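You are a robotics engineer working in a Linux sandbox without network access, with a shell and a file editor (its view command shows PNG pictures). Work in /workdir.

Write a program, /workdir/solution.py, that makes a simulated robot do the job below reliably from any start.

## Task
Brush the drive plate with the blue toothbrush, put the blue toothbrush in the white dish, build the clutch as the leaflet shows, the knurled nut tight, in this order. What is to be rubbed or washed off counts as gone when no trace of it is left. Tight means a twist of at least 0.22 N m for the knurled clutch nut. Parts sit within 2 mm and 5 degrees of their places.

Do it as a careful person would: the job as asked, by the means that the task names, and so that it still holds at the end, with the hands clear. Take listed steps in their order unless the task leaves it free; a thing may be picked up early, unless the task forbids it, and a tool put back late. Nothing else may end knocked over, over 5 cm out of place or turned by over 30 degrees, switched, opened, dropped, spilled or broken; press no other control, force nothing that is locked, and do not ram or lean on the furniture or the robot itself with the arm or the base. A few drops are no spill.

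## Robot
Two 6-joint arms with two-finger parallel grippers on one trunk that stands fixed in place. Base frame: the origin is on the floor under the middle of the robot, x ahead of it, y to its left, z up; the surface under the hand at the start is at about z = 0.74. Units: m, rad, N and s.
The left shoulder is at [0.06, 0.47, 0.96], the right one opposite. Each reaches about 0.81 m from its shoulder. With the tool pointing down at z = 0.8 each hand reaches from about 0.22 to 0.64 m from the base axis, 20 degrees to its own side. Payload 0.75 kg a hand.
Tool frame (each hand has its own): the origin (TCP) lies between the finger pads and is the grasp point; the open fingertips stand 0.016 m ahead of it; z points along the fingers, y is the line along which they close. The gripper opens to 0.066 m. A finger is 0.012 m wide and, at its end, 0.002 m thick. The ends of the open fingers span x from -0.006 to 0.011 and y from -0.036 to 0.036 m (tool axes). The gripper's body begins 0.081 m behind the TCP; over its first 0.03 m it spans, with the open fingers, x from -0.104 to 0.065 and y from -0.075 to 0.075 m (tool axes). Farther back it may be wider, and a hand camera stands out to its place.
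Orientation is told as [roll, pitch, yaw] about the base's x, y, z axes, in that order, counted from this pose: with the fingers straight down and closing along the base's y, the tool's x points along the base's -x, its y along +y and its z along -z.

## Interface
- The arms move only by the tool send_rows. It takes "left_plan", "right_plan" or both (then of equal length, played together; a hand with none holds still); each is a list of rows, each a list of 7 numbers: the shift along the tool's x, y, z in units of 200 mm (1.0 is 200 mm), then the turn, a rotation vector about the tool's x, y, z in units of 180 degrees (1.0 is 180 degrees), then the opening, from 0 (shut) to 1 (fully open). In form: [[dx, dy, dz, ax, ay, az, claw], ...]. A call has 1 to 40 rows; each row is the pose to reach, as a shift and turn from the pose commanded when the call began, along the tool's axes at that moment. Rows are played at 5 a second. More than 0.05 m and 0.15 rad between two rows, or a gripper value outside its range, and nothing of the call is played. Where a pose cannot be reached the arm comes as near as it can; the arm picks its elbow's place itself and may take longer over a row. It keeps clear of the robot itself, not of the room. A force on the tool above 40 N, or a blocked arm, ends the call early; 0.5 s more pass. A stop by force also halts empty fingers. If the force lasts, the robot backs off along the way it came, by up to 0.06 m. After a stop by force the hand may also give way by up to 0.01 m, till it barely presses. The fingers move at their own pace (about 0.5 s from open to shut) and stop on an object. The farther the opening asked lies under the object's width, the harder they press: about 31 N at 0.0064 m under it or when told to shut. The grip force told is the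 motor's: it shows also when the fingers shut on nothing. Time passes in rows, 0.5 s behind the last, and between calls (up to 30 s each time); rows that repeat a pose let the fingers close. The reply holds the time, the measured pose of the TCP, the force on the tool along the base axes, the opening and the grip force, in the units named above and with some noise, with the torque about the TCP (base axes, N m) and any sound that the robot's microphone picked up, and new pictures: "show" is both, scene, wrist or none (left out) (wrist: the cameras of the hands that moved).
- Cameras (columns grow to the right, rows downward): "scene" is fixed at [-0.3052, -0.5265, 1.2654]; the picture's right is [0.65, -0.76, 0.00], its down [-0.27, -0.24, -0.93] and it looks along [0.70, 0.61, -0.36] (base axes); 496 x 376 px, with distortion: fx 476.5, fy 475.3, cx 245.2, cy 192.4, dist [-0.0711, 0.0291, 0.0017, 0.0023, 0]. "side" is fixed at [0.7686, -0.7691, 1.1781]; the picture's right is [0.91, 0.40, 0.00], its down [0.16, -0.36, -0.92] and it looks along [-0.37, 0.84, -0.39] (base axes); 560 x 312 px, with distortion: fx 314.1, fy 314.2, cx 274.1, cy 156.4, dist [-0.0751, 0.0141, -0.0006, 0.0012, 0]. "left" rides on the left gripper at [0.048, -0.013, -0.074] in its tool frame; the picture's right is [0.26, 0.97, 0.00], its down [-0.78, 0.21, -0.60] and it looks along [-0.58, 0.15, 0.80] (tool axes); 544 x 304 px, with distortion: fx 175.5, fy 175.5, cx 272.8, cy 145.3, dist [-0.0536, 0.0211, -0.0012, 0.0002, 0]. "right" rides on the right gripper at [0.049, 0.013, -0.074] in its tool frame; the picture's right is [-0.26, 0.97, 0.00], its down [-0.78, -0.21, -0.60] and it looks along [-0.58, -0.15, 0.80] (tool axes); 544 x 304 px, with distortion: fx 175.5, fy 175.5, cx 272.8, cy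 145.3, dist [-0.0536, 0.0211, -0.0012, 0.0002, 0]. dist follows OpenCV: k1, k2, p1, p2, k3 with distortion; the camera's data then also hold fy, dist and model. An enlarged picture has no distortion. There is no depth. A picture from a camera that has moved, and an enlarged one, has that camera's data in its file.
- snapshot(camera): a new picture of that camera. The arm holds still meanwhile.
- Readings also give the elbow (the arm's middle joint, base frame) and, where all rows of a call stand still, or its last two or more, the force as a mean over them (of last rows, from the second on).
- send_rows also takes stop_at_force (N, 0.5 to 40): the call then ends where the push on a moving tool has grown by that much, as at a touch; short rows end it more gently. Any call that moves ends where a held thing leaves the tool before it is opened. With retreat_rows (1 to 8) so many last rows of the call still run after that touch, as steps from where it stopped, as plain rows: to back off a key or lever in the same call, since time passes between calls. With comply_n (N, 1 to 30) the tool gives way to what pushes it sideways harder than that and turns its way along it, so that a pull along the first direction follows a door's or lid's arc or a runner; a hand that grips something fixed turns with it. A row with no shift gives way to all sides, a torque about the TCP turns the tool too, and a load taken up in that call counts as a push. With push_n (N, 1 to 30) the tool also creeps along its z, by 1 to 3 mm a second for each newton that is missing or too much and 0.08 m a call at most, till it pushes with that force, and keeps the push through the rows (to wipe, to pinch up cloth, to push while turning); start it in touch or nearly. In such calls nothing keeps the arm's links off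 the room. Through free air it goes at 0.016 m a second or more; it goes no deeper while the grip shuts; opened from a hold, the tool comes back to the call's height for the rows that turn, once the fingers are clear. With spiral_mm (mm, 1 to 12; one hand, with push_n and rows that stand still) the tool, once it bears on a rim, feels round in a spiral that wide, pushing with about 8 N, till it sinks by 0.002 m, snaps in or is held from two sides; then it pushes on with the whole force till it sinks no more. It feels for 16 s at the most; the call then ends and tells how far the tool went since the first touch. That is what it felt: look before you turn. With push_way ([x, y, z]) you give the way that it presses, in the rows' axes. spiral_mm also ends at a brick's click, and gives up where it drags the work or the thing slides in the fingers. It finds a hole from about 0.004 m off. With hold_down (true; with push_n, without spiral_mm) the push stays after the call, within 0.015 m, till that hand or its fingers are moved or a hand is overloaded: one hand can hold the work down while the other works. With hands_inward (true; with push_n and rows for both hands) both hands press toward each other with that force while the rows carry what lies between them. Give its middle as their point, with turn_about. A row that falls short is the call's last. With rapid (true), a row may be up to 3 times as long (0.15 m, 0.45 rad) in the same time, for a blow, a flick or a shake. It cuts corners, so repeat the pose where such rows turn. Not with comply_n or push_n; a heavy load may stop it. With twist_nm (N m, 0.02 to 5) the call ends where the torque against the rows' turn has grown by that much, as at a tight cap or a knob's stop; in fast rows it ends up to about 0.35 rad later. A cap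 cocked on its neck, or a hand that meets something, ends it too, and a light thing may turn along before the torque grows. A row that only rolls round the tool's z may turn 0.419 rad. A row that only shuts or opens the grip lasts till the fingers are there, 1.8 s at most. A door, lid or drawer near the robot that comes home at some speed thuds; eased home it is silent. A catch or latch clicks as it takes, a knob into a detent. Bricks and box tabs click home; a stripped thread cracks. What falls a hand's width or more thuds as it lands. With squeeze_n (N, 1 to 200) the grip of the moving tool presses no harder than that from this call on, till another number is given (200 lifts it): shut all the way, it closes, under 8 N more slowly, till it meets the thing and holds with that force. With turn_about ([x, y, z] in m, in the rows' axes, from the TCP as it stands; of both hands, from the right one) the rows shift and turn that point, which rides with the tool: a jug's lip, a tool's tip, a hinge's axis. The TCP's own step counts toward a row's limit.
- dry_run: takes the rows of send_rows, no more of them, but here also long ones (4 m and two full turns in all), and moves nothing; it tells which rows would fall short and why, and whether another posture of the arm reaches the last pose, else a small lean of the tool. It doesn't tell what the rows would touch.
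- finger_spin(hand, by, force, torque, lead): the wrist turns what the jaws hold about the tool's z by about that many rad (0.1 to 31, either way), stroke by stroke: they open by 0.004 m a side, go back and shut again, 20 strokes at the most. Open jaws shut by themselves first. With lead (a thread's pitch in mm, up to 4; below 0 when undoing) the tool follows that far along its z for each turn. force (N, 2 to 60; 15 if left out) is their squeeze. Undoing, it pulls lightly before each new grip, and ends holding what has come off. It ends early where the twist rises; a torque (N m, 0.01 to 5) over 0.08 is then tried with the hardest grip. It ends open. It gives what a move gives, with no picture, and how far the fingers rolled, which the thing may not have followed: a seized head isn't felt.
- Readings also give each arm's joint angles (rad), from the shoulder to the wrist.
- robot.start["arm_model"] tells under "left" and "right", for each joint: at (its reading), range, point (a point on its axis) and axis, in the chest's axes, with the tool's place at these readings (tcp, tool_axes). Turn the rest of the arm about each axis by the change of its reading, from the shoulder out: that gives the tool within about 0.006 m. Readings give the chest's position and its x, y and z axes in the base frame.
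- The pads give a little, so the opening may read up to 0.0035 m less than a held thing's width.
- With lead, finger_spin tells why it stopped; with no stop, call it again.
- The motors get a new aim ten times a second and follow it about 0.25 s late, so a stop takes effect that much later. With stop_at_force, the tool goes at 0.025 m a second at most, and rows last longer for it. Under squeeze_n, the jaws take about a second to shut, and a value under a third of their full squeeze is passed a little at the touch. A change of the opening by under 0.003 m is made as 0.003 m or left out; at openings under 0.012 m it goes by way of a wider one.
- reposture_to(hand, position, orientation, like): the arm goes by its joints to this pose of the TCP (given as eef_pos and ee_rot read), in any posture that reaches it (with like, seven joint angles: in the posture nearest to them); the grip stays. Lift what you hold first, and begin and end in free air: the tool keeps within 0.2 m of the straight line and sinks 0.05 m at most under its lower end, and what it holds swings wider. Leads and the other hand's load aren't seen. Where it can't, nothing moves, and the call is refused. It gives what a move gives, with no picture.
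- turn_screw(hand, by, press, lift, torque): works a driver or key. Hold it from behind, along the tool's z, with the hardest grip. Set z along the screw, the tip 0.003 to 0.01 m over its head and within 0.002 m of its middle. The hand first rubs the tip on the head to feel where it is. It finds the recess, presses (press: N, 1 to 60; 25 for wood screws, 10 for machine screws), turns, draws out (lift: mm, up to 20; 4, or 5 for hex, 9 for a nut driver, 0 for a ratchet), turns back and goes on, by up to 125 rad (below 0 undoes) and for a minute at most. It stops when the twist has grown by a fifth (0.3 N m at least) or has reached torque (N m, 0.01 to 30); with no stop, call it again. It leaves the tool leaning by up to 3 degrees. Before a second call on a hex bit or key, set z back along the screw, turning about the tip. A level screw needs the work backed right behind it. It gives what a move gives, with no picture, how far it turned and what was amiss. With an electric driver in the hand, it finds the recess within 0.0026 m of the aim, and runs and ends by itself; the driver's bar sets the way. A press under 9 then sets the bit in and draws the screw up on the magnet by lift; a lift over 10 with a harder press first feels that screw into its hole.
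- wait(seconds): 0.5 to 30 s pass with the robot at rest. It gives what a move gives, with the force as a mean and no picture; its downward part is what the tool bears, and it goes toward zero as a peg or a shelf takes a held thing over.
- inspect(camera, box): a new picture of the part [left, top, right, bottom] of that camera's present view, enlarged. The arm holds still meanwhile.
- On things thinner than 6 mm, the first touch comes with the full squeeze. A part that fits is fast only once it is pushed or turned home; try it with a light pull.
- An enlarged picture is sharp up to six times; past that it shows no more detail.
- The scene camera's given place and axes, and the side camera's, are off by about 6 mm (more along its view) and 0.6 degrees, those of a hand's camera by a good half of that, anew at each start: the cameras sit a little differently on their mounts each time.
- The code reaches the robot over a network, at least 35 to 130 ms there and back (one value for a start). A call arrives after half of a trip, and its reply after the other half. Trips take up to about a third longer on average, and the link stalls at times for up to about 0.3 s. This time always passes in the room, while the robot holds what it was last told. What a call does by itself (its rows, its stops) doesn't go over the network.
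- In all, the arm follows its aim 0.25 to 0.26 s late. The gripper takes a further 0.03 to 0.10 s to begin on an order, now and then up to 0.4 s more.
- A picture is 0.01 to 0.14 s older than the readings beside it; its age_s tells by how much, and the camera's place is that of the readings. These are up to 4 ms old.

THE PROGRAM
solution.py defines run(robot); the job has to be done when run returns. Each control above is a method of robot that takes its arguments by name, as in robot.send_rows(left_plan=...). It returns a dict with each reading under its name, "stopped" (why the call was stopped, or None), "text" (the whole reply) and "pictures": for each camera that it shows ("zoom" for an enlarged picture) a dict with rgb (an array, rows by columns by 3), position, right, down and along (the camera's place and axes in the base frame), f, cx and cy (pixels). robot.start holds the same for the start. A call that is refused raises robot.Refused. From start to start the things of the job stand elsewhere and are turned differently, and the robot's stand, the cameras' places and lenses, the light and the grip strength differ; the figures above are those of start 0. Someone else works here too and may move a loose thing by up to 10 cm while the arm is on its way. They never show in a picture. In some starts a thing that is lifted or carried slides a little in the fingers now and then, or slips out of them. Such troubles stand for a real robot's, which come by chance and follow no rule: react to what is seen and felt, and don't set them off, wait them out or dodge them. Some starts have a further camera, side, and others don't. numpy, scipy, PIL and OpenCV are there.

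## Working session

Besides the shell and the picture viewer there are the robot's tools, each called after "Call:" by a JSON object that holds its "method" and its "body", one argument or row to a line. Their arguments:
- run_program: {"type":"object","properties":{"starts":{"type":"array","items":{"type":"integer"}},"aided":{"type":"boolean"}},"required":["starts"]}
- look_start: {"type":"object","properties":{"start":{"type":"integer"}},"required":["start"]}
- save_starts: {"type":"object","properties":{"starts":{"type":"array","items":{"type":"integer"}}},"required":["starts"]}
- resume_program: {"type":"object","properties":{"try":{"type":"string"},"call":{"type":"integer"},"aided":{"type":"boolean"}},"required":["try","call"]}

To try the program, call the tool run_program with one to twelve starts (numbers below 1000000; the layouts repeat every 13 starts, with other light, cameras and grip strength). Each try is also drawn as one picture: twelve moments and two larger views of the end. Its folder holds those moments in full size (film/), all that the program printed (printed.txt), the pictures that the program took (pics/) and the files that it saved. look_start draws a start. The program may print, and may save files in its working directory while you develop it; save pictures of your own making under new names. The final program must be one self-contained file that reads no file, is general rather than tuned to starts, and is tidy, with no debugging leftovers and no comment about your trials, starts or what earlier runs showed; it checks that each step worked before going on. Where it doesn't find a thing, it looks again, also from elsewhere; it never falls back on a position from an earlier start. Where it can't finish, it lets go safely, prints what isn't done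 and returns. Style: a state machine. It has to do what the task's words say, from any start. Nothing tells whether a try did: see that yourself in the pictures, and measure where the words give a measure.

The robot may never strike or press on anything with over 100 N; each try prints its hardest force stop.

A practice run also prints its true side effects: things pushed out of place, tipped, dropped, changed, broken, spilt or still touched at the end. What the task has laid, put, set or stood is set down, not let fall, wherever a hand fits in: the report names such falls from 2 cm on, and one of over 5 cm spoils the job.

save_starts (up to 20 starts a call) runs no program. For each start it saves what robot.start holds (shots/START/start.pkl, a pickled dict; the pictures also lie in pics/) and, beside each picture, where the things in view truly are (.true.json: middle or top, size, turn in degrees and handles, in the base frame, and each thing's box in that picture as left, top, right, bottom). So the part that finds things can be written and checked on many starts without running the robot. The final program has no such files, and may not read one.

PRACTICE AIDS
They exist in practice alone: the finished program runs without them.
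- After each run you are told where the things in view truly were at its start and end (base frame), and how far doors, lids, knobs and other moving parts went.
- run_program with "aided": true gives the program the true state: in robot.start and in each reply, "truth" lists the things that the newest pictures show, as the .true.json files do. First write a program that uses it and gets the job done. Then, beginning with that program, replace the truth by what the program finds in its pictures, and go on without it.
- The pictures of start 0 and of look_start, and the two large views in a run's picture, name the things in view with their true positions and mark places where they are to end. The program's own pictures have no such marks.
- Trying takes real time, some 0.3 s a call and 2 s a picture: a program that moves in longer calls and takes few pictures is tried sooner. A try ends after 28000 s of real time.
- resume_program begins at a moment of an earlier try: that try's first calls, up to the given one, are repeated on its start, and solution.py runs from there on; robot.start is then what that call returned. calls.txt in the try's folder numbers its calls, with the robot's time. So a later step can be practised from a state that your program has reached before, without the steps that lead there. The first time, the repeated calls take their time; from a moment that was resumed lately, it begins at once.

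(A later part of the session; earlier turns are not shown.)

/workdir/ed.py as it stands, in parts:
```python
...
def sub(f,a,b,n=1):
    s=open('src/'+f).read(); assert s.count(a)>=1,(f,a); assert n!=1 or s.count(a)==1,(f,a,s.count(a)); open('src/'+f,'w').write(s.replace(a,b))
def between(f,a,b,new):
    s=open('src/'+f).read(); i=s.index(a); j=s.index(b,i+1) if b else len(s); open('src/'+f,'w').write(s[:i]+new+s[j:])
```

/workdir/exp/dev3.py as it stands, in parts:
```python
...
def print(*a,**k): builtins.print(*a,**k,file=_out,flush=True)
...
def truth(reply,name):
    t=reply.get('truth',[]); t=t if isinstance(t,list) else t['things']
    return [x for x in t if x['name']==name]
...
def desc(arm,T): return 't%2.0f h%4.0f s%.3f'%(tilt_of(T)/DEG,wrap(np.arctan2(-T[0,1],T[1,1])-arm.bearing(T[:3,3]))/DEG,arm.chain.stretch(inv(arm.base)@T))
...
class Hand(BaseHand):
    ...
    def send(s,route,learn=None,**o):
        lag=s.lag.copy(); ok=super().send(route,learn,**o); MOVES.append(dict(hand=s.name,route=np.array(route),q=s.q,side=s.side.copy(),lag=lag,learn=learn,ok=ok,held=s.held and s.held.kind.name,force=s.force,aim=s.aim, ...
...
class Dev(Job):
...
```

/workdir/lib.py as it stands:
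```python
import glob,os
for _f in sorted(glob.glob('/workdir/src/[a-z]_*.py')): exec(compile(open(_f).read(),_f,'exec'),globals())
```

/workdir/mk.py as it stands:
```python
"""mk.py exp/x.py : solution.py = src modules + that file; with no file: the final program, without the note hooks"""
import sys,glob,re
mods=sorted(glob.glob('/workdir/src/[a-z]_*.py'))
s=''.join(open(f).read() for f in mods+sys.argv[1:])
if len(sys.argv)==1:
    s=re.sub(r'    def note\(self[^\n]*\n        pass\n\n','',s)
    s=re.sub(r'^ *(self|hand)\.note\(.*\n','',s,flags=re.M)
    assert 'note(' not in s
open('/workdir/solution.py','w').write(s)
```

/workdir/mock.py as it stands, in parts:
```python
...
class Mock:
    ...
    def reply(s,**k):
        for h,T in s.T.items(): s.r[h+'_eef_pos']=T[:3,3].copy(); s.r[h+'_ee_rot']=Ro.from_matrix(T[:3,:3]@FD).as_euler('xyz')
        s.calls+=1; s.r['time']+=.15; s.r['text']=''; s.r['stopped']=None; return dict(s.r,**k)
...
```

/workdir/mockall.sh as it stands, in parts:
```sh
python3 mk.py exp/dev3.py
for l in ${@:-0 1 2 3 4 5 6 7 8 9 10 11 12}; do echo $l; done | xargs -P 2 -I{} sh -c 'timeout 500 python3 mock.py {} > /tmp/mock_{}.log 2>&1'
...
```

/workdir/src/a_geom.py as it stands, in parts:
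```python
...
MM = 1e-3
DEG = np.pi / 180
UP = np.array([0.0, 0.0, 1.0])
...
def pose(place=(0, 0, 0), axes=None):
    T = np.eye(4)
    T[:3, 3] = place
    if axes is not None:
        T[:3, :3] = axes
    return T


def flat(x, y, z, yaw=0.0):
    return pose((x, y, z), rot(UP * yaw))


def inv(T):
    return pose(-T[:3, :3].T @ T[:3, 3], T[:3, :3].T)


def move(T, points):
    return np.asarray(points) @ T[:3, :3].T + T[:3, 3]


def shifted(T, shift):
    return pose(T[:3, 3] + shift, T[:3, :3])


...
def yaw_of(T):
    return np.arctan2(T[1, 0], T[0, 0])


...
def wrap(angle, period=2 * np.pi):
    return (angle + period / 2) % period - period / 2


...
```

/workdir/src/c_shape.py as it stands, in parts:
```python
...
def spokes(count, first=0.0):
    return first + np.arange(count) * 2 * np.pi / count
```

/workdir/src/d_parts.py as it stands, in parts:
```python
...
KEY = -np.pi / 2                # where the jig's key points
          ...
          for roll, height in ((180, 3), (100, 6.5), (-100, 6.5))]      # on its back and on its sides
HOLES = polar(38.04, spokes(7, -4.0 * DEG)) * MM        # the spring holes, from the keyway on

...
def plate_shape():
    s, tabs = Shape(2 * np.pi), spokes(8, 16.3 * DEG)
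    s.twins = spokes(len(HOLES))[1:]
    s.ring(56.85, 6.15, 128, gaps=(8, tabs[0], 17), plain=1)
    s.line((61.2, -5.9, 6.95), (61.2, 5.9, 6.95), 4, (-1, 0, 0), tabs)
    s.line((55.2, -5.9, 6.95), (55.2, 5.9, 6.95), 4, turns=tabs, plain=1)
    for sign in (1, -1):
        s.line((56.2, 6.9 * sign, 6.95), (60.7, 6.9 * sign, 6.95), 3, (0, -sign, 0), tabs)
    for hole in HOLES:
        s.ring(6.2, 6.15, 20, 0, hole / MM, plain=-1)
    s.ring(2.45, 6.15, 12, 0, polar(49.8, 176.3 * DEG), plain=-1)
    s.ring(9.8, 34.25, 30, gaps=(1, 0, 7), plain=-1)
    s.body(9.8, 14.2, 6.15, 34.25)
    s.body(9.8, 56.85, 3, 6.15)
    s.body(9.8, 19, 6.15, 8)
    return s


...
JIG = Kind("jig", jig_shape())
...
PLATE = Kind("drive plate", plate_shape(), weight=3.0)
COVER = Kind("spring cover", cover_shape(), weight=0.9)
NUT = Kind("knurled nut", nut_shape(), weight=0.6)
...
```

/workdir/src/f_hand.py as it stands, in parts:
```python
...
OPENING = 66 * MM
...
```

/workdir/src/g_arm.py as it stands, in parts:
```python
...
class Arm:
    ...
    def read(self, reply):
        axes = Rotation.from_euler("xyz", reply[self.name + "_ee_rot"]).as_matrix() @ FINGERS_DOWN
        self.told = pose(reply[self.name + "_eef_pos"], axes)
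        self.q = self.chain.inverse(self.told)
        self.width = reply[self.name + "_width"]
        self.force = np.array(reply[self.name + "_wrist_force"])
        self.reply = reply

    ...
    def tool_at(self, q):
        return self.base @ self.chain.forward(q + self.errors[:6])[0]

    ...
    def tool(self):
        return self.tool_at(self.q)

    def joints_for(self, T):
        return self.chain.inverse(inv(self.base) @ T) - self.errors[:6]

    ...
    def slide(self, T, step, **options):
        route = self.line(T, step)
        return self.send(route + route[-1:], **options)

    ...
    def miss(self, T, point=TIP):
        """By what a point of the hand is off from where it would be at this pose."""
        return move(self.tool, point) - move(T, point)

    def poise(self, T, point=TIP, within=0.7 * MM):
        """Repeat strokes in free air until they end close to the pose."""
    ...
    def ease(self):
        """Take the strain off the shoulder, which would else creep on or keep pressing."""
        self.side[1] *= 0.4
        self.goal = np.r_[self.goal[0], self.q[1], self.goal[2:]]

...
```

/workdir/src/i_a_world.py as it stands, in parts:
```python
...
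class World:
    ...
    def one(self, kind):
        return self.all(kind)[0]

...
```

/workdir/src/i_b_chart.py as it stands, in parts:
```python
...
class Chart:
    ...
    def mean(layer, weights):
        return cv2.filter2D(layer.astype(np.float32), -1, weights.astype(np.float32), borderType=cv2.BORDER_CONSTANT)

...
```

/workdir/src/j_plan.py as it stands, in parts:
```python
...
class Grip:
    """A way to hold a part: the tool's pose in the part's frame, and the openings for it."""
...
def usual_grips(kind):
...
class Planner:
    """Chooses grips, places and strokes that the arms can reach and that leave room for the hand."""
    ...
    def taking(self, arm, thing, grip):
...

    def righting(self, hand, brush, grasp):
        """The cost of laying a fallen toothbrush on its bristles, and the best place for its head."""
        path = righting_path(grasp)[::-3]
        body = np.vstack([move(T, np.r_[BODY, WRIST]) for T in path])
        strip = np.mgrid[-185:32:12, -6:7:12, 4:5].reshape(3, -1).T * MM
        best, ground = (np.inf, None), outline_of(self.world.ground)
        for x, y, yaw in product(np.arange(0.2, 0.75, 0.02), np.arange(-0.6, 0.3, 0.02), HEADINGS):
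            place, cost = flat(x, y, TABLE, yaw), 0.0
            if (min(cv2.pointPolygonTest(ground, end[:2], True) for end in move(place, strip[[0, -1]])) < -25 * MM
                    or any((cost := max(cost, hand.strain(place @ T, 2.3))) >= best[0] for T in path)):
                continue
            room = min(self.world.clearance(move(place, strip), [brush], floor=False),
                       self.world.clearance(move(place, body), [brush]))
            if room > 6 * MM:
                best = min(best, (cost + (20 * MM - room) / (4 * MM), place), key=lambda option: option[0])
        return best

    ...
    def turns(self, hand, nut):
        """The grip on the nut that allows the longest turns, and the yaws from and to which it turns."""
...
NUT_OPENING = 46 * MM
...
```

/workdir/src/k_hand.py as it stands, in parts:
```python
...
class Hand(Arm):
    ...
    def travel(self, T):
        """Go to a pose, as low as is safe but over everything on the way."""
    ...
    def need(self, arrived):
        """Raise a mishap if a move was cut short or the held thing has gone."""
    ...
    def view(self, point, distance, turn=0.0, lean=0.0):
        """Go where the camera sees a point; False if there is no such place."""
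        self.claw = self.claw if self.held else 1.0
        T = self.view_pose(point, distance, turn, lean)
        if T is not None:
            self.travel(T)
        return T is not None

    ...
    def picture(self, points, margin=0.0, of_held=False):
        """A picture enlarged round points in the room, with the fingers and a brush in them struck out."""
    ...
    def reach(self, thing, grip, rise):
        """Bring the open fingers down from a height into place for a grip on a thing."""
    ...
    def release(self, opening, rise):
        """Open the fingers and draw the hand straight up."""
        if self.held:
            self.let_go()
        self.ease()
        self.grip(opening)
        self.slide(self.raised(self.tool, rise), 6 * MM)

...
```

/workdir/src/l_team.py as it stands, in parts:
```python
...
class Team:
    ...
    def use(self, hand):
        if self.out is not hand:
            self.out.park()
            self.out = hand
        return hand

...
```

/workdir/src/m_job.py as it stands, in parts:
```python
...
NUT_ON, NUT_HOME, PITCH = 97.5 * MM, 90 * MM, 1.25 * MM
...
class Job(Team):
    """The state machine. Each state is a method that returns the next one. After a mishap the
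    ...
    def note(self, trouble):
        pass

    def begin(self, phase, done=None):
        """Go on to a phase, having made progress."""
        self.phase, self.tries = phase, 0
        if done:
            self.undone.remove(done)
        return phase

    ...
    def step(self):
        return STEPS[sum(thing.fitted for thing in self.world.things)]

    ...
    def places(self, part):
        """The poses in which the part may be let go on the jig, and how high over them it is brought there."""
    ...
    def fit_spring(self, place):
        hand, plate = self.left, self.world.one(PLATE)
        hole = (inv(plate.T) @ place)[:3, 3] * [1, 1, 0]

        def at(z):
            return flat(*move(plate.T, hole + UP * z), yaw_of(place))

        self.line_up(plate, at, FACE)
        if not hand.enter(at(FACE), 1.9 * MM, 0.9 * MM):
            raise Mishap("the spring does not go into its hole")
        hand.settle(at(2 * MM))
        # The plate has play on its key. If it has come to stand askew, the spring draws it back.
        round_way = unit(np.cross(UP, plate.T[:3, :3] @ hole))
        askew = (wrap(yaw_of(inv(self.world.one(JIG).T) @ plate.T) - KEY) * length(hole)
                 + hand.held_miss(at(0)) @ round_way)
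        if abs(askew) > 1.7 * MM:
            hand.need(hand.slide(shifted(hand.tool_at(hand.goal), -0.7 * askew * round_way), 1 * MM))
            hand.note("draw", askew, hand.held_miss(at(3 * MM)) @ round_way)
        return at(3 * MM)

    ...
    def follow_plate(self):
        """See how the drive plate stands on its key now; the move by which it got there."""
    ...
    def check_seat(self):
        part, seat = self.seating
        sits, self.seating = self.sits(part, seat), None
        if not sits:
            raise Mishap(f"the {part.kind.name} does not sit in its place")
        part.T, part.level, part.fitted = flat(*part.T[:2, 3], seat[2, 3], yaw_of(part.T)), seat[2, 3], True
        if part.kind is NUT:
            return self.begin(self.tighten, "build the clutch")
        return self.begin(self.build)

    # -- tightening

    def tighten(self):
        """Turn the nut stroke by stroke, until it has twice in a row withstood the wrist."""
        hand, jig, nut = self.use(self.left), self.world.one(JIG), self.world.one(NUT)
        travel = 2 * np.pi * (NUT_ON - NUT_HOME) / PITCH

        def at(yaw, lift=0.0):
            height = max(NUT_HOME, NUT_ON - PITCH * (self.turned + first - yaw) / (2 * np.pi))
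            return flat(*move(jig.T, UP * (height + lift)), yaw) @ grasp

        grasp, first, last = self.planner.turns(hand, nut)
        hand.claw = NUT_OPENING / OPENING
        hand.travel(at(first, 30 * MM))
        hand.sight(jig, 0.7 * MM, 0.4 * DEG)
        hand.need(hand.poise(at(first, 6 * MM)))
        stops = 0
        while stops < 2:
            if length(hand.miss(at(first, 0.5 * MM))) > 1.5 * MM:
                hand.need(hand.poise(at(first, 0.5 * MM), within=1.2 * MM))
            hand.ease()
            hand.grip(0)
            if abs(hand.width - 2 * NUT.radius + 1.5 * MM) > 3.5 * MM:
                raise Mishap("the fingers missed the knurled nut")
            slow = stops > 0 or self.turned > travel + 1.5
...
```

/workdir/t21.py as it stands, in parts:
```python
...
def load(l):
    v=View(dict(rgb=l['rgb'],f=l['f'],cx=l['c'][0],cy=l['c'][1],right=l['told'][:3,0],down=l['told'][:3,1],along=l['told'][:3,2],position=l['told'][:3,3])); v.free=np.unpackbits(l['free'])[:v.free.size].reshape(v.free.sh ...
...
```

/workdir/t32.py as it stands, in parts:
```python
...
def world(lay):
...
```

```bash
cd /workdir && cat > t50.py <<'E'
import pickle,glob,numpy as np
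exec(open('lib.py').read())
for r in sorted(glob.glob('runs/04[01]_start*')+glob.glob('runs/03[46]_start*')):
    try: L=pickle.load(open(r+'/log.pkl','rb'))['log']
    except Exception: continue
    jig=None; out=[]; sp=None
    for l in L:
        if l['tag']=='sight_jig' and l['share']>0.5: jig=l['prior']
        if l['tag']=='sight_drive plate' and l['share']>0.5 and jig is not None:
            T=l['cam']@l['Ts'][0]
            if T[2,3]<0.78: continue
            t=l['truth']; t=t if isinstance(t,list) else t['things']
            p=[x for x in t if x['name']=='drive plate']
            if p: out.append((wrap(yaw_of(inv(jig)@T)-KEY)/DEG,p[0]['yaw']+90))
    if out:
        o=np.array(out); print(r,'est',np.round(o[:,0],1),'true',o[:,1],'bias %.2f'%(o[:,0]-o[:,1]).mean())
E
python3 t50.py
```

```text
runs/034_start66 est [-0.1 -0.3 -0.5 -0.4 -0.4 -0.4 -0.5 -0.5 -0.2 -0.1  0.2  0.3  0.2  0.1
  0.3  0. ] true [0. 0. 0. 0. 0. 0. 0. 0. 0. 0. 1. 1. 0. 0. 0. 0.] bias -0.26
runs/034_start67 est [-0.2 -0.2 -0.2 -0.2 -0.7 -0.6 -1.2 -1.3 -1.4 -1.3 -1.6 -1.5 -1.5 -1.5
 -1.6] true [ 0.  0.  0.  0.  0.  0. -1. -1. -1. -1. -1. -1. -1. -1. -1.] bias -0.41
runs/034_start77 est [-0.1 -0.2 -0.1 -0.1 -0.1 -0.1 -0.1 -0.1 -0.1 -0.  -0.  -0.2 -0.2 -0.2
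 -0.5] true [0. 0. 0. 0. 0. 0. 0. 0. 0. 0. 0. 0. 0. 0. 0.] bias -0.14
runs/036_start78 est [0.6 0.5 0.7 0.8 0.8 0.9 1.6 1.6 1.4 1.3 1.4 1.4 1.6 1.6 1.6] true [1. 1. 1. 1. 1. 1. 2. 2. 2. 2. 2. 2. 2. 2. 2.] bias -0.41
runs/036_start85 est [-0.3 -0.2  0.1 -0.  -0.1 -0.2 -0.1 -0.1 -0.  -0.1 -0.2 -0.1 -0.1 -0.1
 -0.2] true [0. 0. 0. 0. 0. 0. 0. 0. 0. 0. 0. 0. 0. 0. 0.] bias -0.11
runs/036_start88 est [-0.2 -0.1 -0.1 -0.1 -0.1 -0.1 -0.1 -0.1 -0.1 -0.1 -0.  -0.1 -0.1  0.1
  0.2] true [0. 0. 0. 0. 0. 0. 0. 0. 0. 0. 0. 0. 0. 0. 0.] bias -0.08
runs/040_start81 est [-0.3 -0.3 -0.1 -0.3 -0.6 -0.6 -0.4 -0.4 -0.3 -0.4 -0.9 -0.8 -0.3 -0.5
 -0.3] true [0. 0. 0. 0. 0. 0. 0. 0. 0. 0. 0. 0. 0. 0. 0.] bias -0.43
runs/040_start82 est [ 0.4  0.4 -0.7 -0.8 -0.8 -0.8 -0.9 -0.7 -0.7 -0.7 -1.4 -1.4 -1.4 -1.4
 -1.4] true [ 1.  1.  0.  0.  0.  0.  0.  0.  0.  0. -1. -1. -1. -1. -1.] bias -0.62
runs/040_start84 est [ 0.   0.2 -0.3 -0.5 -0.4 -0.2 -0.3 -0.4 -0.3 -0.1 -0.2 -0.4 -0.5 -0.4
 -0.2] true [1. 1. 0. 0. 0. 0. 0. 0. 0. 0. 0. 0. 0. 0. 0.] bias -0.40
runs/040_start89 est [2.1 2.1 2.1 2.1 2.1 2.1 2.  2.  0.9 1.  0.9 0.9 1.1 0.9 0.8] true [2. 2. 3. 3. 3. 3. 2. 2. 1. 1. 1. 1. 1. 1. 1.] bias -0.25
runs/041_start79 est [-0.4 -0.4 -0.4 -0.2 -0.8 -0.9 -0.  -0.  -0.1 -0.1  0.7  0.6  0.4  0.4
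  0.6  0.3] true [0. 0. 0. 0. 0. 0. 0. 0. 0. 0. 1. 1. 1. 1. 1. 1.] bias -0.39
runs/041_start83 est [-0.2 -0.2  0.4  0.4  0.4  0.3  0.3  0.2  0.3  0.2  0.2  0.2  0.2  0.
 -0.1] true [0. 0. 1. 1. 1. 1. 1. 1. 1. 1. 1. 1. 0. 0. 0.] bias -0.50
runs/041_start86 est [-0.1 -0.1 -0.4 -0.5 -0.3 -0.4  0.   0.1  0.5  0.3  0.3  0.3 -0.3 -0.4
 -0.4] true [0. 0. 0. 0. 0. 0. 0. 0. 1. 1. 1. 1. 0. 0. 0.] bias -0.36
runs/041_start87 est [ 0.1  0.2 -0.1 -0.2 -0.2 -0.4 -0.2  0.1  0.  -0.1 -0.3 -0.1 -0.2 -0.4
 -0.4] true [0. 0. 0. 0. 0. 0. 0. 0. 0. 0. 0. 0. 0. 0. 0.] bias -0.15
```

```bash
cd /workdir && grep -n "16\.3\|176\.3\|-4\.0 \* DEG\|FIRST_SECTOR" src/*.py | cut -c1-170; cat > e1.py <<'E'
from ed import *
sub('d_parts.py','spokes(7, -4.0 * DEG)','spokes(7, -4.35 * DEG)')
sub('d_parts.py','spokes(8, 16.3 * DEG)','spokes(8, 15.95 * DEG)')
sub('d_parts.py','176.3 * DEG','175.95 * DEG')
between('m_job.py',"        # The plate has play on its key. If it","        return at(3 * MM)","")
sub('m_job.py','''        if part.kind is NUT:
            return self.begin(self.tighten, "build the clutch")
        return self.begin(self.build)
''','''        if part.kind is NUT:
            return self.begin(self.tighten, "build the clutch")
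        return self.begin(self.square_plate if self.step[0] is COVER else self.build)

    @property
    def askew(self):
        """By how much the drive plate is turned within its play on the key."""
        return wrap(yaw_of(inv(self.world.one(JIG).T) @ self.world.one(PLATE).T) - KEY)

    def square_plate(self):
        """Turn the drive plate to the middle of its play, so that the springs stand in their places."""
        hand, plate = self.use(self.left), self.world.one(PLATE)
        if abs(self.askew) < 0.8 * DEG or self.tries > 4 or not (grip := self.planner.twisting(hand, plate)):
            return self.begin(self.build)
        hand.reach(plate, grip, 30 * MM)
        hand.ease()
        hand.grip(0, 6, squeeze_n=200)
        for _ in range(4):
            self.follow_plate()
            hand.note("square", self.askew / DEG / 1e3, hand.miss(plate.T @ grip.T))
            if abs(self.askew) < 0.4 * DEG:
                break
            turn = flat(*plate.middle, -self.askew) @ pose(-plate.middle)
            hand.need(hand.slide(turn @ hand.tool_at(hand.goal), 2 * MM))
        hand.release(grip.opening, 38 * MM)
        self.follow_plate()
        return self.square_plate
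''')
sub('j_plan.py','''    def righting(self, hand, brush, grasp):
''','''    def twisting(self, hand, plate):
        """The grip on the hub of the seated drive plate, higher than its springs; None if there is none."""
        grips = [Grip(shifted(grip.T, UP * 8.5 * MM), grip.width, 7 * MM, grip.cost, 1.5 * MM)
                 for grip in usual_grips(PLATE)]
        cost, grip = min(((self.taking(hand, plate, grip), grip) for grip in grips), key=lambda option: option[0])
        return grip if cost < np.inf else None

    def righting(self, hand, brush, grasp):
''')
E
python3 e1.py; cat > exp/sq.py <<'E'
# ---- no brushing; the plate is turned off and squared again; the nut's tightness is probed
Dev.brush=lambda s:s.begin(s.build)
TARGETS=[2.2,0,-2.2,0]
_askew=Job.askew
Dev.askew=property(lambda s:_askew.fget(s)-TARGETS[0]*DEG if TARGETS else _askew.fget(s))
def _truths(s,tag):
    h=s.left; h.view(s.world.one(PLATE).middle,0.2); h.picture(s.world.one(PLATE).points,20*MM)
    f=lambda n:[(*np.round(np.array(t['centre'])*1e3).astype(int).tolist(),t['yaw'],t.get('tilt')) for t in truth(h.robot.last,n)]
    print('  TRUE',tag,'est %.1f'%(_askew.fget(s)/DEG),'plate',f('drive plate'),'fr',f('friction disc'),'springs',[(x[0],x[1],x[2],x[4]) for x in f('clutch spring')])
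def _sq(s):
    print('\n== square_plate t=%.0f'%s.left.reply['time'],'target',TARGETS[0],'askew %.1f'%(s.askew/DEG))
    nxt=Job.square_plate(s)
    if nxt==s.build:
        _truths(s,TARGETS.pop(0))
        if TARGETS: return s.begin(s.square_plate)
    return nxt
Dev.square_plate=_sq
_tw=Planner.twisting
def _t2(s,hand,plate):
    g=_tw(s,hand,plate); print('  twisting',g and (desc(hand,plate.T@g.T),'%.1f'%s.taking(hand,plate,g))); return g
Planner.twisting=_t2
def _probe(s):
    hand,jig,nut=s.left,s.world.one(JIG),s.world.one(NUT)
    grasp,first,last=s.planner.turns(hand,nut)
    at=lambda yaw,lift=0:flat(*move(jig.T,UP*(NUT_HOME+lift)),yaw)@grasp
    def see():
        hand.claw=NUT_OPENING/OPENING; hand.travel(at(first,30*MM)); hand.picture(nut.points,30*MM)
        return [t['yaw'] for t in truth(hand.robot.last,'knurled clutch nut')]
    print('  PROBE start',see())
    for twist in (.15,.22,.28,.34,.42):
        hand.poise(at(first,6*MM)); hand.poise(at(first,.5*MM),within=1.2*MM); hand.ease(); hand.grip(0); t0=np.array(hand.reply['left_torque']); w=hand.width
        ok=hand.send([hand.joints_for(at(y,-.6*MM)) for y in np.arange(first,max(last,first-.75),-.02)[1:]],twist_nm=twist)
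        st=(first-yaw_of(hand.tool@inv(grasp))+.5)%(2*np.pi)-.5; t1=np.array(hand.reply['left_torque'])
        hand.release(NUT_OPENING,30*MM)
        print('  PROBE twist',twist,'arrived',ok,'stroke %.1f'%(st/DEG),'w%.1f'%(w*1e3),t0,t1,'nut',see())
    return s.begin(s.finish)
_tight=Dev.tighten
def _tg(s):
    nxt=_tight(s)
    return _probe(s) if nxt==s.finish else nxt
Dev.tighten=_tg
E
sed -e 's/python3 mk.py exp\/dev3.py/python3 mk.py exp\/dev3.py exp\/sq.py/' mockall.sh > mocksq.sh; chmod +x mocksq.sh; ./mocksq.sh | grep -E '^[0-9]+ time|Trouble' | cut -c1-200; for l in 0 1 2 3 4 5 6 7 8 9 10 11 12; do grep -E "twisting|Traceback|Error" /tmp/mock/$l/out.txt | head -2 | tr '\n' ' '; echo; done; cat mock.py | head -90
```

```text
src/d_parts.py:13:HOLES = polar(38.04, spokes(7, -4.0 * DEG)) * MM        # the spring holes, from the keyway on
src/d_parts.py:67:    s, tabs = Shape(2 * np.pi), spokes(8, 16.3 * DEG)
src/d_parts.py:76:    s.ring(2.45, 6.15, 12, 0, polar(49.8, 176.3 * DEG), plain=-1)
src/i_b_chart.py:159:    angles = spokes(128, FIRST_SECTOR + np.pi / 128)[:, None]
src/i_b_chart.py:174:FIRST_SECTOR = -4 * DEG
src/m_job.py:27:        self.stained = list(spokes(8, FIRST_SECTOR + np.pi / 8))    # where the plate is still to be brushed
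src/m_job.py:241:            self.stained = list(spokes(8, FIRST_SECTOR + np.pi / 8)[brown])
0 time 1117 calls 584 pics 187 Not done: brush the drive plate; put the toothbrush in the dish.
1 time 1455 calls 717 pics 202 Not done: brush the drive plate; put the toothbrush in the dish.
2 time 1161 calls 602 pics 191 Not done: brush the drive plate; put the toothbrush in the dish.
3 time 1351 calls 658 pics 202 Not done: brush the drive plate; put the toothbrush in the dish.
4 time 1106 calls 582 pics 187 Not done: brush the drive plate; put the toothbrush in the dish.
5 time 1119 calls 584 pics 187 Not done: brush the drive plate; put the toothbrush in the dish.
6 time 1112 calls 584 pics 187 Not done: brush the drive plate; put the toothbrush in the dish.
7 time 1219 calls 609 pics 193 Not done: brush the drive plate; put the toothbrush in the dish.
8 time 1209 calls 607 pics 193 Not done: brush the drive plate; put the toothbrush in the dish.
9 time 1278 calls 628 pics 198 Not done: brush the drive plate; put the toothbrush in the dish.
10 time 1130 calls 585 pics 187 Not done: brush the drive plate; put the toothbrush in the dish.
11 time 1198 calls 606 pics 193 Not done: brush the drive plate; put the toothbrush in the dish.
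12 time 1165 calls 603 pics 191 Not done: brush the drive plate; put the toothbrush in the dish.
  twisting ('t 0 h  -1 s0.531', '0.0')   twisting ('t 0 h  -1 s0.531', '0.0') 
  twisting ('t40 h   6 s0.560', '1.9')   twisting ('t40 h   6 s0.560', '1.9') 
  twisting ('t 0 h   6 s0.516', '0.0')   twisting ('t 0 h   6 s0.516', '0.0') 
  twisting ('t25 h   4 s0.538', '0.4')   twisting ('t25 h   4 s0.538', '0.4') 
  twisting ('t 0 h   6 s0.516', '0.0')   twisting ('t 0 h   6 s0.516', '0.0') 
  twisting ('t 0 h  -1 s0.531', '0.0')   twisting ('t 0 h  -1 s0.531', '0.0') 
  twisting ('t 0 h  -4 s0.547', '0.0')   twisting ('t 0 h  -4 s0.547', '0.0') 
  twisting ('t10 h   7 s0.550', '0.1')   twisting ('t10 h   7 s0.550', '0.1') 
  twisting ('t10 h   7 s0.550', '0.1')   twisting ('t10 h   7 s0.550', '0.1') 
  twisting ('t10 h   7 s0.550', '0.1')   twisting ('t10 h   7 s0.550', '0.1') 
  twisting ('t 0 h  -4 s0.547', '0.0')   twisting ('t 0 h  -4 s0.547', '0.0') 
  twisting ('t10 h   3 s0.521', '0.1')   twisting ('t10 h   3 s0.521', '0.1') 
  twisting ('t 0 h  -1 s0.531', '0.0')   twisting ('t 0 h  -1 s0.531', '0.0') 
"""kinematic stand-in (blank pictures, faked detection): python3 mock.py layout"""
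import sys,pickle,json,os,copy,numpy as np,cv2
from scipy.spatial.transform import Rotation as Ro
FD=np.diag([-1.,1,-1])
JIGS={0:(.52,.22),1:(.62,.07),2:(.47,.17),3:(.57,.12),4:(.47,.17),5:(.52,.22),6:(.47,.12),7:(.52,.12),8:(.52,.12),9:(.52,.12),10:(.47,.12),11:(.52,.17),12:(.52,.22)}
HIDDEN={3:[(.709,.148),(.648,.402),(.598,.463)]}
class Refused(Exception): pass
def frames():
    f=sys._getframe()
    while f: yield f; f=f.f_back
class Mock:
    Refused=Refused
    def __init__(s,lay):
        s.start=pickle.load(open(f'/workdir/shots/{lay}/start.pkl','rb')); th={}
        for c in s.start['pictures']:
            for t in json.load(open(f'/workdir/shots/{lay}/pics/000_{c}.true.json'))['things']: th[(t['name'],str(t.get('centre')))]=t
        s.truth=list(th.values()); s.r={k:v for k,v in s.start.items() if k!='pictures'}; s.T={}; s.M={}; s.calls=0; s.pics=0
        for h in('left','right'):
            T=np.eye(4); T[:3,3]=s.r[h+'_eef_pos']; T[:3,:3]=Ro.from_euler('xyz',s.r[h+'_ee_rot']).as_matrix()@FD; s.T[h]=T
            p=s.start['pictures'][h]; C=np.eye(4); C[:3,3]=p['position']; C[:3,:3]=np.c_[p['right'],p['down'],p['along']]; s.M[h]=np.linalg.inv(T)@C
    def reply(s,**k):
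        for h,T in s.T.items(): s.r[h+'_eef_pos']=T[:3,3].copy(); s.r[h+'_ee_rot']=Ro.from_matrix(T[:3,:3]@FD).as_euler('xyz')
        s.calls+=1; s.r['time']+=.15; s.r['text']=''; s.r['stopped']=None; return dict(s.r,**k)
    def send_rows(s,left_plan=None,right_plan=None,**o):
        for h,plan in(('left',left_plan),('right',right_plan)):
            if plan is None: continue
            assert 1<=len(plan)<=40; last=np.eye(4)
            for row in plan:
                D=np.eye(4); D[:3,3]=np.array(row[:3])*.2; D[:3,:3]=Ro.from_rotvec(np.array(row[3:6])*np.pi).as_matrix(); d=np.linalg.inv(last)@D; last=D
                rv=Ro.from_matrix(d[:3,:3]).as_rotvec(); a=np.linalg.norm(rv); t=np.linalg.norm(d[:3,3]); k=3 if o.get('rapid') else 1
                if t>.05*k or not 0<=row[6]<=1 or (a>.15*k and not(a<.419 and np.linalg.norm(rv[:2])<1e-3 and t<1e-3)): raise Refused('row %.3f %s'%(t,rv))
            s.T[h]=s.T[h]@last; s.r[h+'_width']=row[6]*.066 if row[6]>0 else s.closed(h); n=len(plan)
        s.r['time']+=.2*n+.5; r=s.reply()
        for f in frames():
            if f.f_code.co_name=='rub' and 'lag' in f.f_locals and f.f_locals['height']<0 and 'sides' in f.f_locals and f.f_locals['rubbed']<.55:
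                a=-.007/.6; R=Ro.from_rotvec([0,0,a]).as_matrix(); c=np.array([.06,-.47,0]); r['right_eef_pos']=c+R@(r['right_eef_pos']-c); r['right_ee_rot']=Ro.from_matrix(R@s.T['right'][:3,:3]@FD).as_euler('xyz')
            if f.f_code.co_name=='tighten' and 'twist_nm' in o and f.f_locals['self'].turned>37: r['text']='the torque grew; commanded pose is now'
        return r
    def closed(s,h):
        for f in frames():
            if f.f_code.co_name=='take' and 'grip' in f.f_locals: s.__dict__[h]=f.f_locals['grip'].width
        return s.__dict__[h]
    def wait(s,seconds): s.r['time']+=seconds; return s.reply()
    def pic(s,cam,box=None):
        p=dict(s.start['pictures'][cam]); s.pics+=1
        if cam in s.T:
            C=s.T[cam]@s.M[cam]; p.update(position=C[:3,3],right=C[:3,0],down=C[:3,1],along=C[:3,2],rgb=np.full_like(p['rgb'],90))
        if box is not None:
            z=p['rgb'].shape[1]/(box[2]-box[0]); p.update(f=p['f']*z,cx=(p['cx']-box[0])*z,cy=(p['cy']-box[1])*z)
        return p
    def snapshot(s,camera): return s.reply(pictures={camera:s.pic(camera)})
    def inspect(s,camera,box): return s.reply(pictures={'zoom':s.pic(camera,box)})
def fakes(G,m,lay):
    globals().update({k:v for k,v in G.items() if k not in('print','run','__name__')})
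    def fake(view,shape,T,spread,others=()):
        f=Fit(T,.9,1000,np.eye(6)*1e6); f.score=.5; return f
    class FakeChart:
        def __init__(s,*a): pass
        def things(s,kind,world):
            out=[]
            if kind is JIG: out=[Thing(JIG,flat(*JIGS[lay],TABLE))]
            if kind is LEAFLET: out=[Thing(LEAFLET,flat(JIGS[lay][0]+.19,JIGS[lay][1],TABLE)@pose(axes=rot([0,.436,0])))]
            for t in m.truth:
                if t['name']==NAMES.get(kind):
                    c=t.get('centre',t.get('top')); z=TABLE+REST*(kind in DISCS); th=Thing(kind,flat(c[0],c[1],z,t['yaw']*DEG+(np.pi/2 if kind is DISH else 0)),z); out.append(th)
                    if kind in DISCS: th.rest=Thing(DISC_REST,flat(c[0],c[1],TABLE,t['yaw']*DEG))
            if kind is SPRING: out+=[Thing(SPRING,flat(*p,TABLE)) for p in HIDDEN.get(lay,[]) if all(length(t.T[:2,3]-p)>.02 for t in out)]
            if kind is SPRING: out+=[Thing(SPRING,flat(.3+.05*k,.6,TABLE)) for k in range(7-len(out))]
            return [t for t in out if world.vacancy(kind,t.T[:2,3])>0]
    G['locate']=fake; G['other_disc']=lambda *a:False; G['brush_colours']=lambda *a:True; G['Chart']=FakeChart; G['browning']=lambda v,T:np.zeros(16); G['refine']=lambda shape,T,*a,**k:fake(0,0,T,0); G['BaseHand'].learn_mount=lambda s,l:True; G['Hand'].keep=lambda *a,**k:None
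    init=Arm.__init__
    def still(s,*a): init(s,*a); s.lag*=0
    Arm.__init__=still; Arm.learn=lambda s,t:None; Arm.burden=lambda s,w:None
if __name__=='__main__':
    lay=int(sys.argv[1]); src=open('/workdir/solution.py').read(); d=f'/tmp/mock/{lay}'; os.makedirs(d,exist_ok=True); os.chdir(d); G={}; exec(compile(src,'/workdir/solution.py','exec'),G)
    m=Mock(lay); fakes(G,m,lay); G['run'](m); print(lay,'time %.0f'%m.r['time'],'calls',m.calls,'pics',m.pics,open('out.txt').read().strip().split('\n')[-1])
```

Call:
{"method": "run_program", "body": {
  "starts": [79,81,83,85],
  "aided": true
}}

```text
start 79: the program ran to its end; ended at 2054 s after 923 calls; force stops 0; side effects: none; picture: runs/048_start79/film.png
truly, at the start (base frame, m): blue toothbrush middle [0.496, -0.243, 0.755], turned 8.0 degrees; drive plate middle [0.462, -0.095, 0.757], turned 88.0 degrees; brush dish top [0.587, -0.353, 0.744], turned -98.0 degrees; friction disc middle [0.712, 0.212, 0.756], turned -92.0 degrees; steel disc middle [0.697, -0.146, 0.755], turned -104.0 degrees; friction disc middle [0.658, 0.428, 0.756], turned -95.0 degrees; clutch spring middle [0.639, 0.319, 0.751], turned 85.0 degrees; clutch spring middle [0.52, 0.155, 0.751], turned 108.0 degrees; clutch spring middle [0.475, 0.054, 0.751], turned -147.0 degrees; clutch spring middle [0.593, -0.034, 0.751], turned -94.0 degrees; clutch spring middle [0.451, 0.093, 0.751], turned 21.0 degrees; clutch spring middle [0.409, 0.363, 0.751], turned -124.0 degrees; clutch spring middle [0.529, 0.0, 0.751], turned -37.0 degrees; spring cover middle [0.546, 0.243, 0.746], turned -2.0 degrees; knurled clutch nut middle [0.453, 0.307, 0.747], turned -17.0 degrees; brush rest middle [0.475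, -0.246, 0.748], turned 8.0 degrees
truly, at the end (base frame, m): blue toothbrush middle [0.496, -0.243, 0.755], turned 8.0 degrees; drive plate middle [0.62, 0.07, 0.809], turned -89.0 degrees; brush dish top [0.587, -0.353, 0.744], turned -98.0 degrees; friction disc middle [0.62, 0.07, 0.788], turned -89.0 degrees; steel disc middle [0.62, 0.07, 0.791], turned -151.0 degrees; friction disc middle [0.62, 0.07, 0.793], turned 179.0 degrees; clutch spring middle [0.605, 0.106, 0.806], turned 25.0 degrees; clutch spring middle [0.638, 0.104, 0.806], turned 46.0 degrees; clutch spring middle [0.589, 0.049, 0.806], turned 151.0 degrees; clutch spring middle [0.648, 0.045, 0.806], turned 159.0 degrees; clutch spring middle [0.618, 0.032, 0.806], turned -20.0 degrees; clutch spring middle [0.657, 0.076, 0.806], turned 53.0 degrees; clutch spring middle [0.584, 0.081, 0.806], turned -20.0 degrees; spring cover middle [0.621, 0.07, 0.823], turned -104.0 degrees; knurled clutch nut middle [0.62, 0.07, 0.837], turned -155.0 degrees; brush rest middle [0.475, -0.246, 0.748], turned 8.0 degrees

start 81: the program ran to its end; ended at 1876 s after 826 calls; force stops 0; side effects: none; picture: runs/048_start81/film.png
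truly, at the start (base frame, m): blue toothbrush middle [0.435, -0.189, 0.755], turned -3.0 degrees; drive plate middle [0.454, -0.068, 0.757], turned 21.0 degrees; brush dish top [0.545, -0.323, 0.744], turned -106.0 degrees; friction disc middle [0.654, 0.312, 0.756], turned -79.0 degrees; steel disc middle [0.649, -0.062, 0.755], turned -66.0 degrees; friction disc middle [0.682, 0.483, 0.756], turned -88.0 degrees; clutch spring middle [0.707, 0.148, 0.751], turned 50.0 degrees; clutch spring middle [0.6, 0.462, 0.751], turned 157.0 degrees; clutch spring middle [0.648, 0.401, 0.751], turned -102.0 degrees; clutch spring middle [0.546, 0.233, 0.751], turned -17.0 degrees; clutch spring middle [0.427, 0.371, 0.751], turned 124.0 degrees; clutch spring middle [0.546, 0.371, 0.751], turned 95.0 degrees; clutch spring middle [0.494, 0.241, 0.751], turned 51.0 degrees; spring cover middle [0.414, 0.114, 0.746], turned -153.0 degrees; knurled clutch nut middle [0.396, 0.325, 0.747], turned -102.0 degrees; brush rest middle [0.414, -0.188, 0.748], turned -3.0 degrees
truly, at the end (base frame, m): blue toothbrush middle [0.435, -0.189, 0.755], turned -3.0 degrees; drive plate middle [0.57, 0.12, 0.809], turned -90.0 degrees; brush dish top [0.545, -0.323, 0.744], turned -106.0 degrees; friction disc middle [0.571, 0.12, 0.793], turned -91.0 degrees; steel disc middle [0.57, 0.12, 0.791], turned -90.0 degrees; friction disc middle [0.57, 0.12, 0.788], turned -179.0 degrees; clutch spring middle [0.607, 0.125, 0.806], turned -4.0 degrees; clutch spring middle [0.538, 0.099, 0.806], turned 154.0 degrees; clutch spring middle [0.557, 0.156, 0.806], turned -114.0 degrees; clutch spring middle [0.533, 0.132, 0.806], turned -16.0 degrees; clutch spring middle [0.597, 0.094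, 0.806], turned -159.0 degrees; clutch spring middle [0.589, 0.153, 0.806], turned 129.0 degrees; clutch spring middle [0.566, 0.082, 0.806], turned 139.0 degrees; spring cover middle [0.57, 0.12, 0.823], turned -78.0 degrees; knurled clutch nut middle [0.57, 0.12, 0.837], turned -70.0 degrees; white dish middle [0.545, -0.323, 0.75], turned -106.0 degrees

start 83: the program ran to its end; ended at 1215 s after 595 calls; force stops 0; side effects: none; picture: runs/048_start83/film.png
truly, at the start (base frame, m): blue toothbrush middle [0.417, -0.087, 0.755], turned -8.0 degrees; drive plate middle [0.409, 0.053, 0.757], turned 54.0 degrees; brush dish top [0.537, -0.224, 0.744], turned -115.0 degrees; friction disc middle [0.576, 0.419, 0.756], turned -83.0 degrees; steel disc middle [0.601, 0.053, 0.755], turned -61.0 degrees; friction disc middle [0.564, 0.552, 0.756], turned -89.0 degrees; clutch spring middle [0.38, 0.57, 0.751], turned 36.0 degrees; clutch spring middle [0.6, 0.334, 0.751], turned -110.0 degrees; clutch spring middle [0.372, 0.252, 0.751], turned -171.0 degrees; clutch spring middle [0.411, 0.519, 0.751], turned -166.0 degrees; clutch spring middle [0.698, 0.623, 0.751], turned -159.0 degrees; clutch spring middle [0.504, 0.332, 0.751], turned -172.0 degrees; clutch spring middle [0.29, 0.295, 0.751], turned 82.0 degrees; spring cover middle [0.433, 0.418, 0.746], turned 174.0 degrees; knurled clutch nut middle [0.648, 0.228, 0.747], turned 174.0 degrees; brush rest middle [0.396, -0.084, 0.748], turned -7.0 degrees
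truly, at the end (base frame, m): blue toothbrush middle [0.417, -0.087, 0.755], turned -8.0 degrees; drive plate middle [0.52, 0.22, 0.809], turned -90.0 degrees; brush dish top [0.537, -0.224, 0.744], turned -115.0 degrees; friction disc middle [0.52, 0.22, 0.788], turned -135.0 degrees; steel disc middle [0.52, 0.22, 0.791], turned -151.0 degrees; friction disc middle [0.52, 0.22, 0.793], turned -134.0 degrees; clutch spring middle [0.557, 0.226, 0.806], turned -6.0 degrees; clutch spring middle [0.488, 0.199, 0.806], turned -129.0 degrees; clutch spring middle [0.505, 0.256, 0.806], turned -170.0 degrees; clutch spring middle [0.538, 0.253, 0.806], turned 152.0 degrees; clutch spring middle [0.483, 0.232, 0.806], turned 176.0 degrees; clutch spring middle [0.548, 0.195, 0.806], turned -19.0 degrees; spring cover middle [0.52, 0.22, 0.823], turned 174.0 degrees; knurled clutch nut middle [0.52, 0.22, 0.837], turned -49.0 degrees; wooden rest middle [0.564, 0.552, 0.747], turned -89.0 degrees; wooden rest middle [0.576, 0.419, 0.747], turned -83.0 degrees

start 85: the program ran to its end; ended at 1569 s after 706 calls; force stops 0; side effects: none; picture: runs/048_start85/film.png
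truly, at the start (base frame, m): blue toothbrush middle [0.438, -0.199, 0.755], turned -2.0 degrees; drive plate middle [0.358, -0.05, 0.757], turned 122.0 degrees; brush dish top [0.439, -0.312, 0.744], turned -78.0 degrees; friction disc middle [0.583, 0.262, 0.756], turned -92.0 degrees; steel disc middle [0.556, -0.103, 0.755], turned -84.0 degrees; friction disc middle [0.551, 0.499, 0.756], turned -71.0 degrees; clutch spring middle [0.663, 0.23, 0.751], turned -114.0 degrees; clutch spring middle [0.533, 0.372, 0.751], turned 74.0 degrees; clutch spring middle [0.373, 0.439, 0.751], turned -143.0 degrees; clutch spring middle [0.435, 0.417, 0.751], turned 108.0 degrees; clutch spring middle [0.684, 0.355, 0.751], turned -84.0 degrees; clutch spring middle [0.352, 0.5, 0.751], turned 101.0 degrees; clutch spring middle [0.403, 0.455, 0.751], turned 3.0 degrees; spring cover middle [0.432, 0.319, 0.746], turned -56.0 degrees; knurled clutch nut middle [0.637, 0.151, 0.747], turned -5.0 degrees; brush rest middle [0.416, -0.198, 0.748], turned -2.0 degrees
truly, at the end (base frame, m): blue toothbrush middle [0.438, -0.199, 0.755], turned -2.0 degrees; drive plate middle [0.519, 0.12, 0.809], turned -90.0 degrees; brush dish top [0.439, -0.312, 0.744], turned -78.0 degrees; friction disc middle [0.52, 0.12, 0.788], turned -135.0 degrees; steel disc middle [0.52, 0.119, 0.791], turned -90.0 degrees; friction disc middle [0.52, 0.12, 0.793], turned -135.0 degrees; clutch spring middle [0.557, 0.126, 0.806], turned -96.0 degrees; clutch spring middle [0.483, 0.131, 0.806], turned 45.0 degrees; clutch spring middle [0.488, 0.098, 0.806], turned 63.0 degrees; clutch spring middle [0.505, 0.155, 0.806], turned 73.0 degrees; clutch spring middle [0.548, 0.095, 0.806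], turned -123.0 degrees; clutch spring middle [0.517, 0.082, 0.806], turned -30.0 degrees; clutch spring middle [0.538, 0.153, 0.806], turned -134.0 degrees; spring cover middle [0.52, 0.12, 0.823], turned -143.0 degrees; knurled clutch nut middle [0.52, 0.12, 0.837], turned 80.0 degrees; white dish middle [0.439, -0.312, 0.75], turned -78.0 degrees
```

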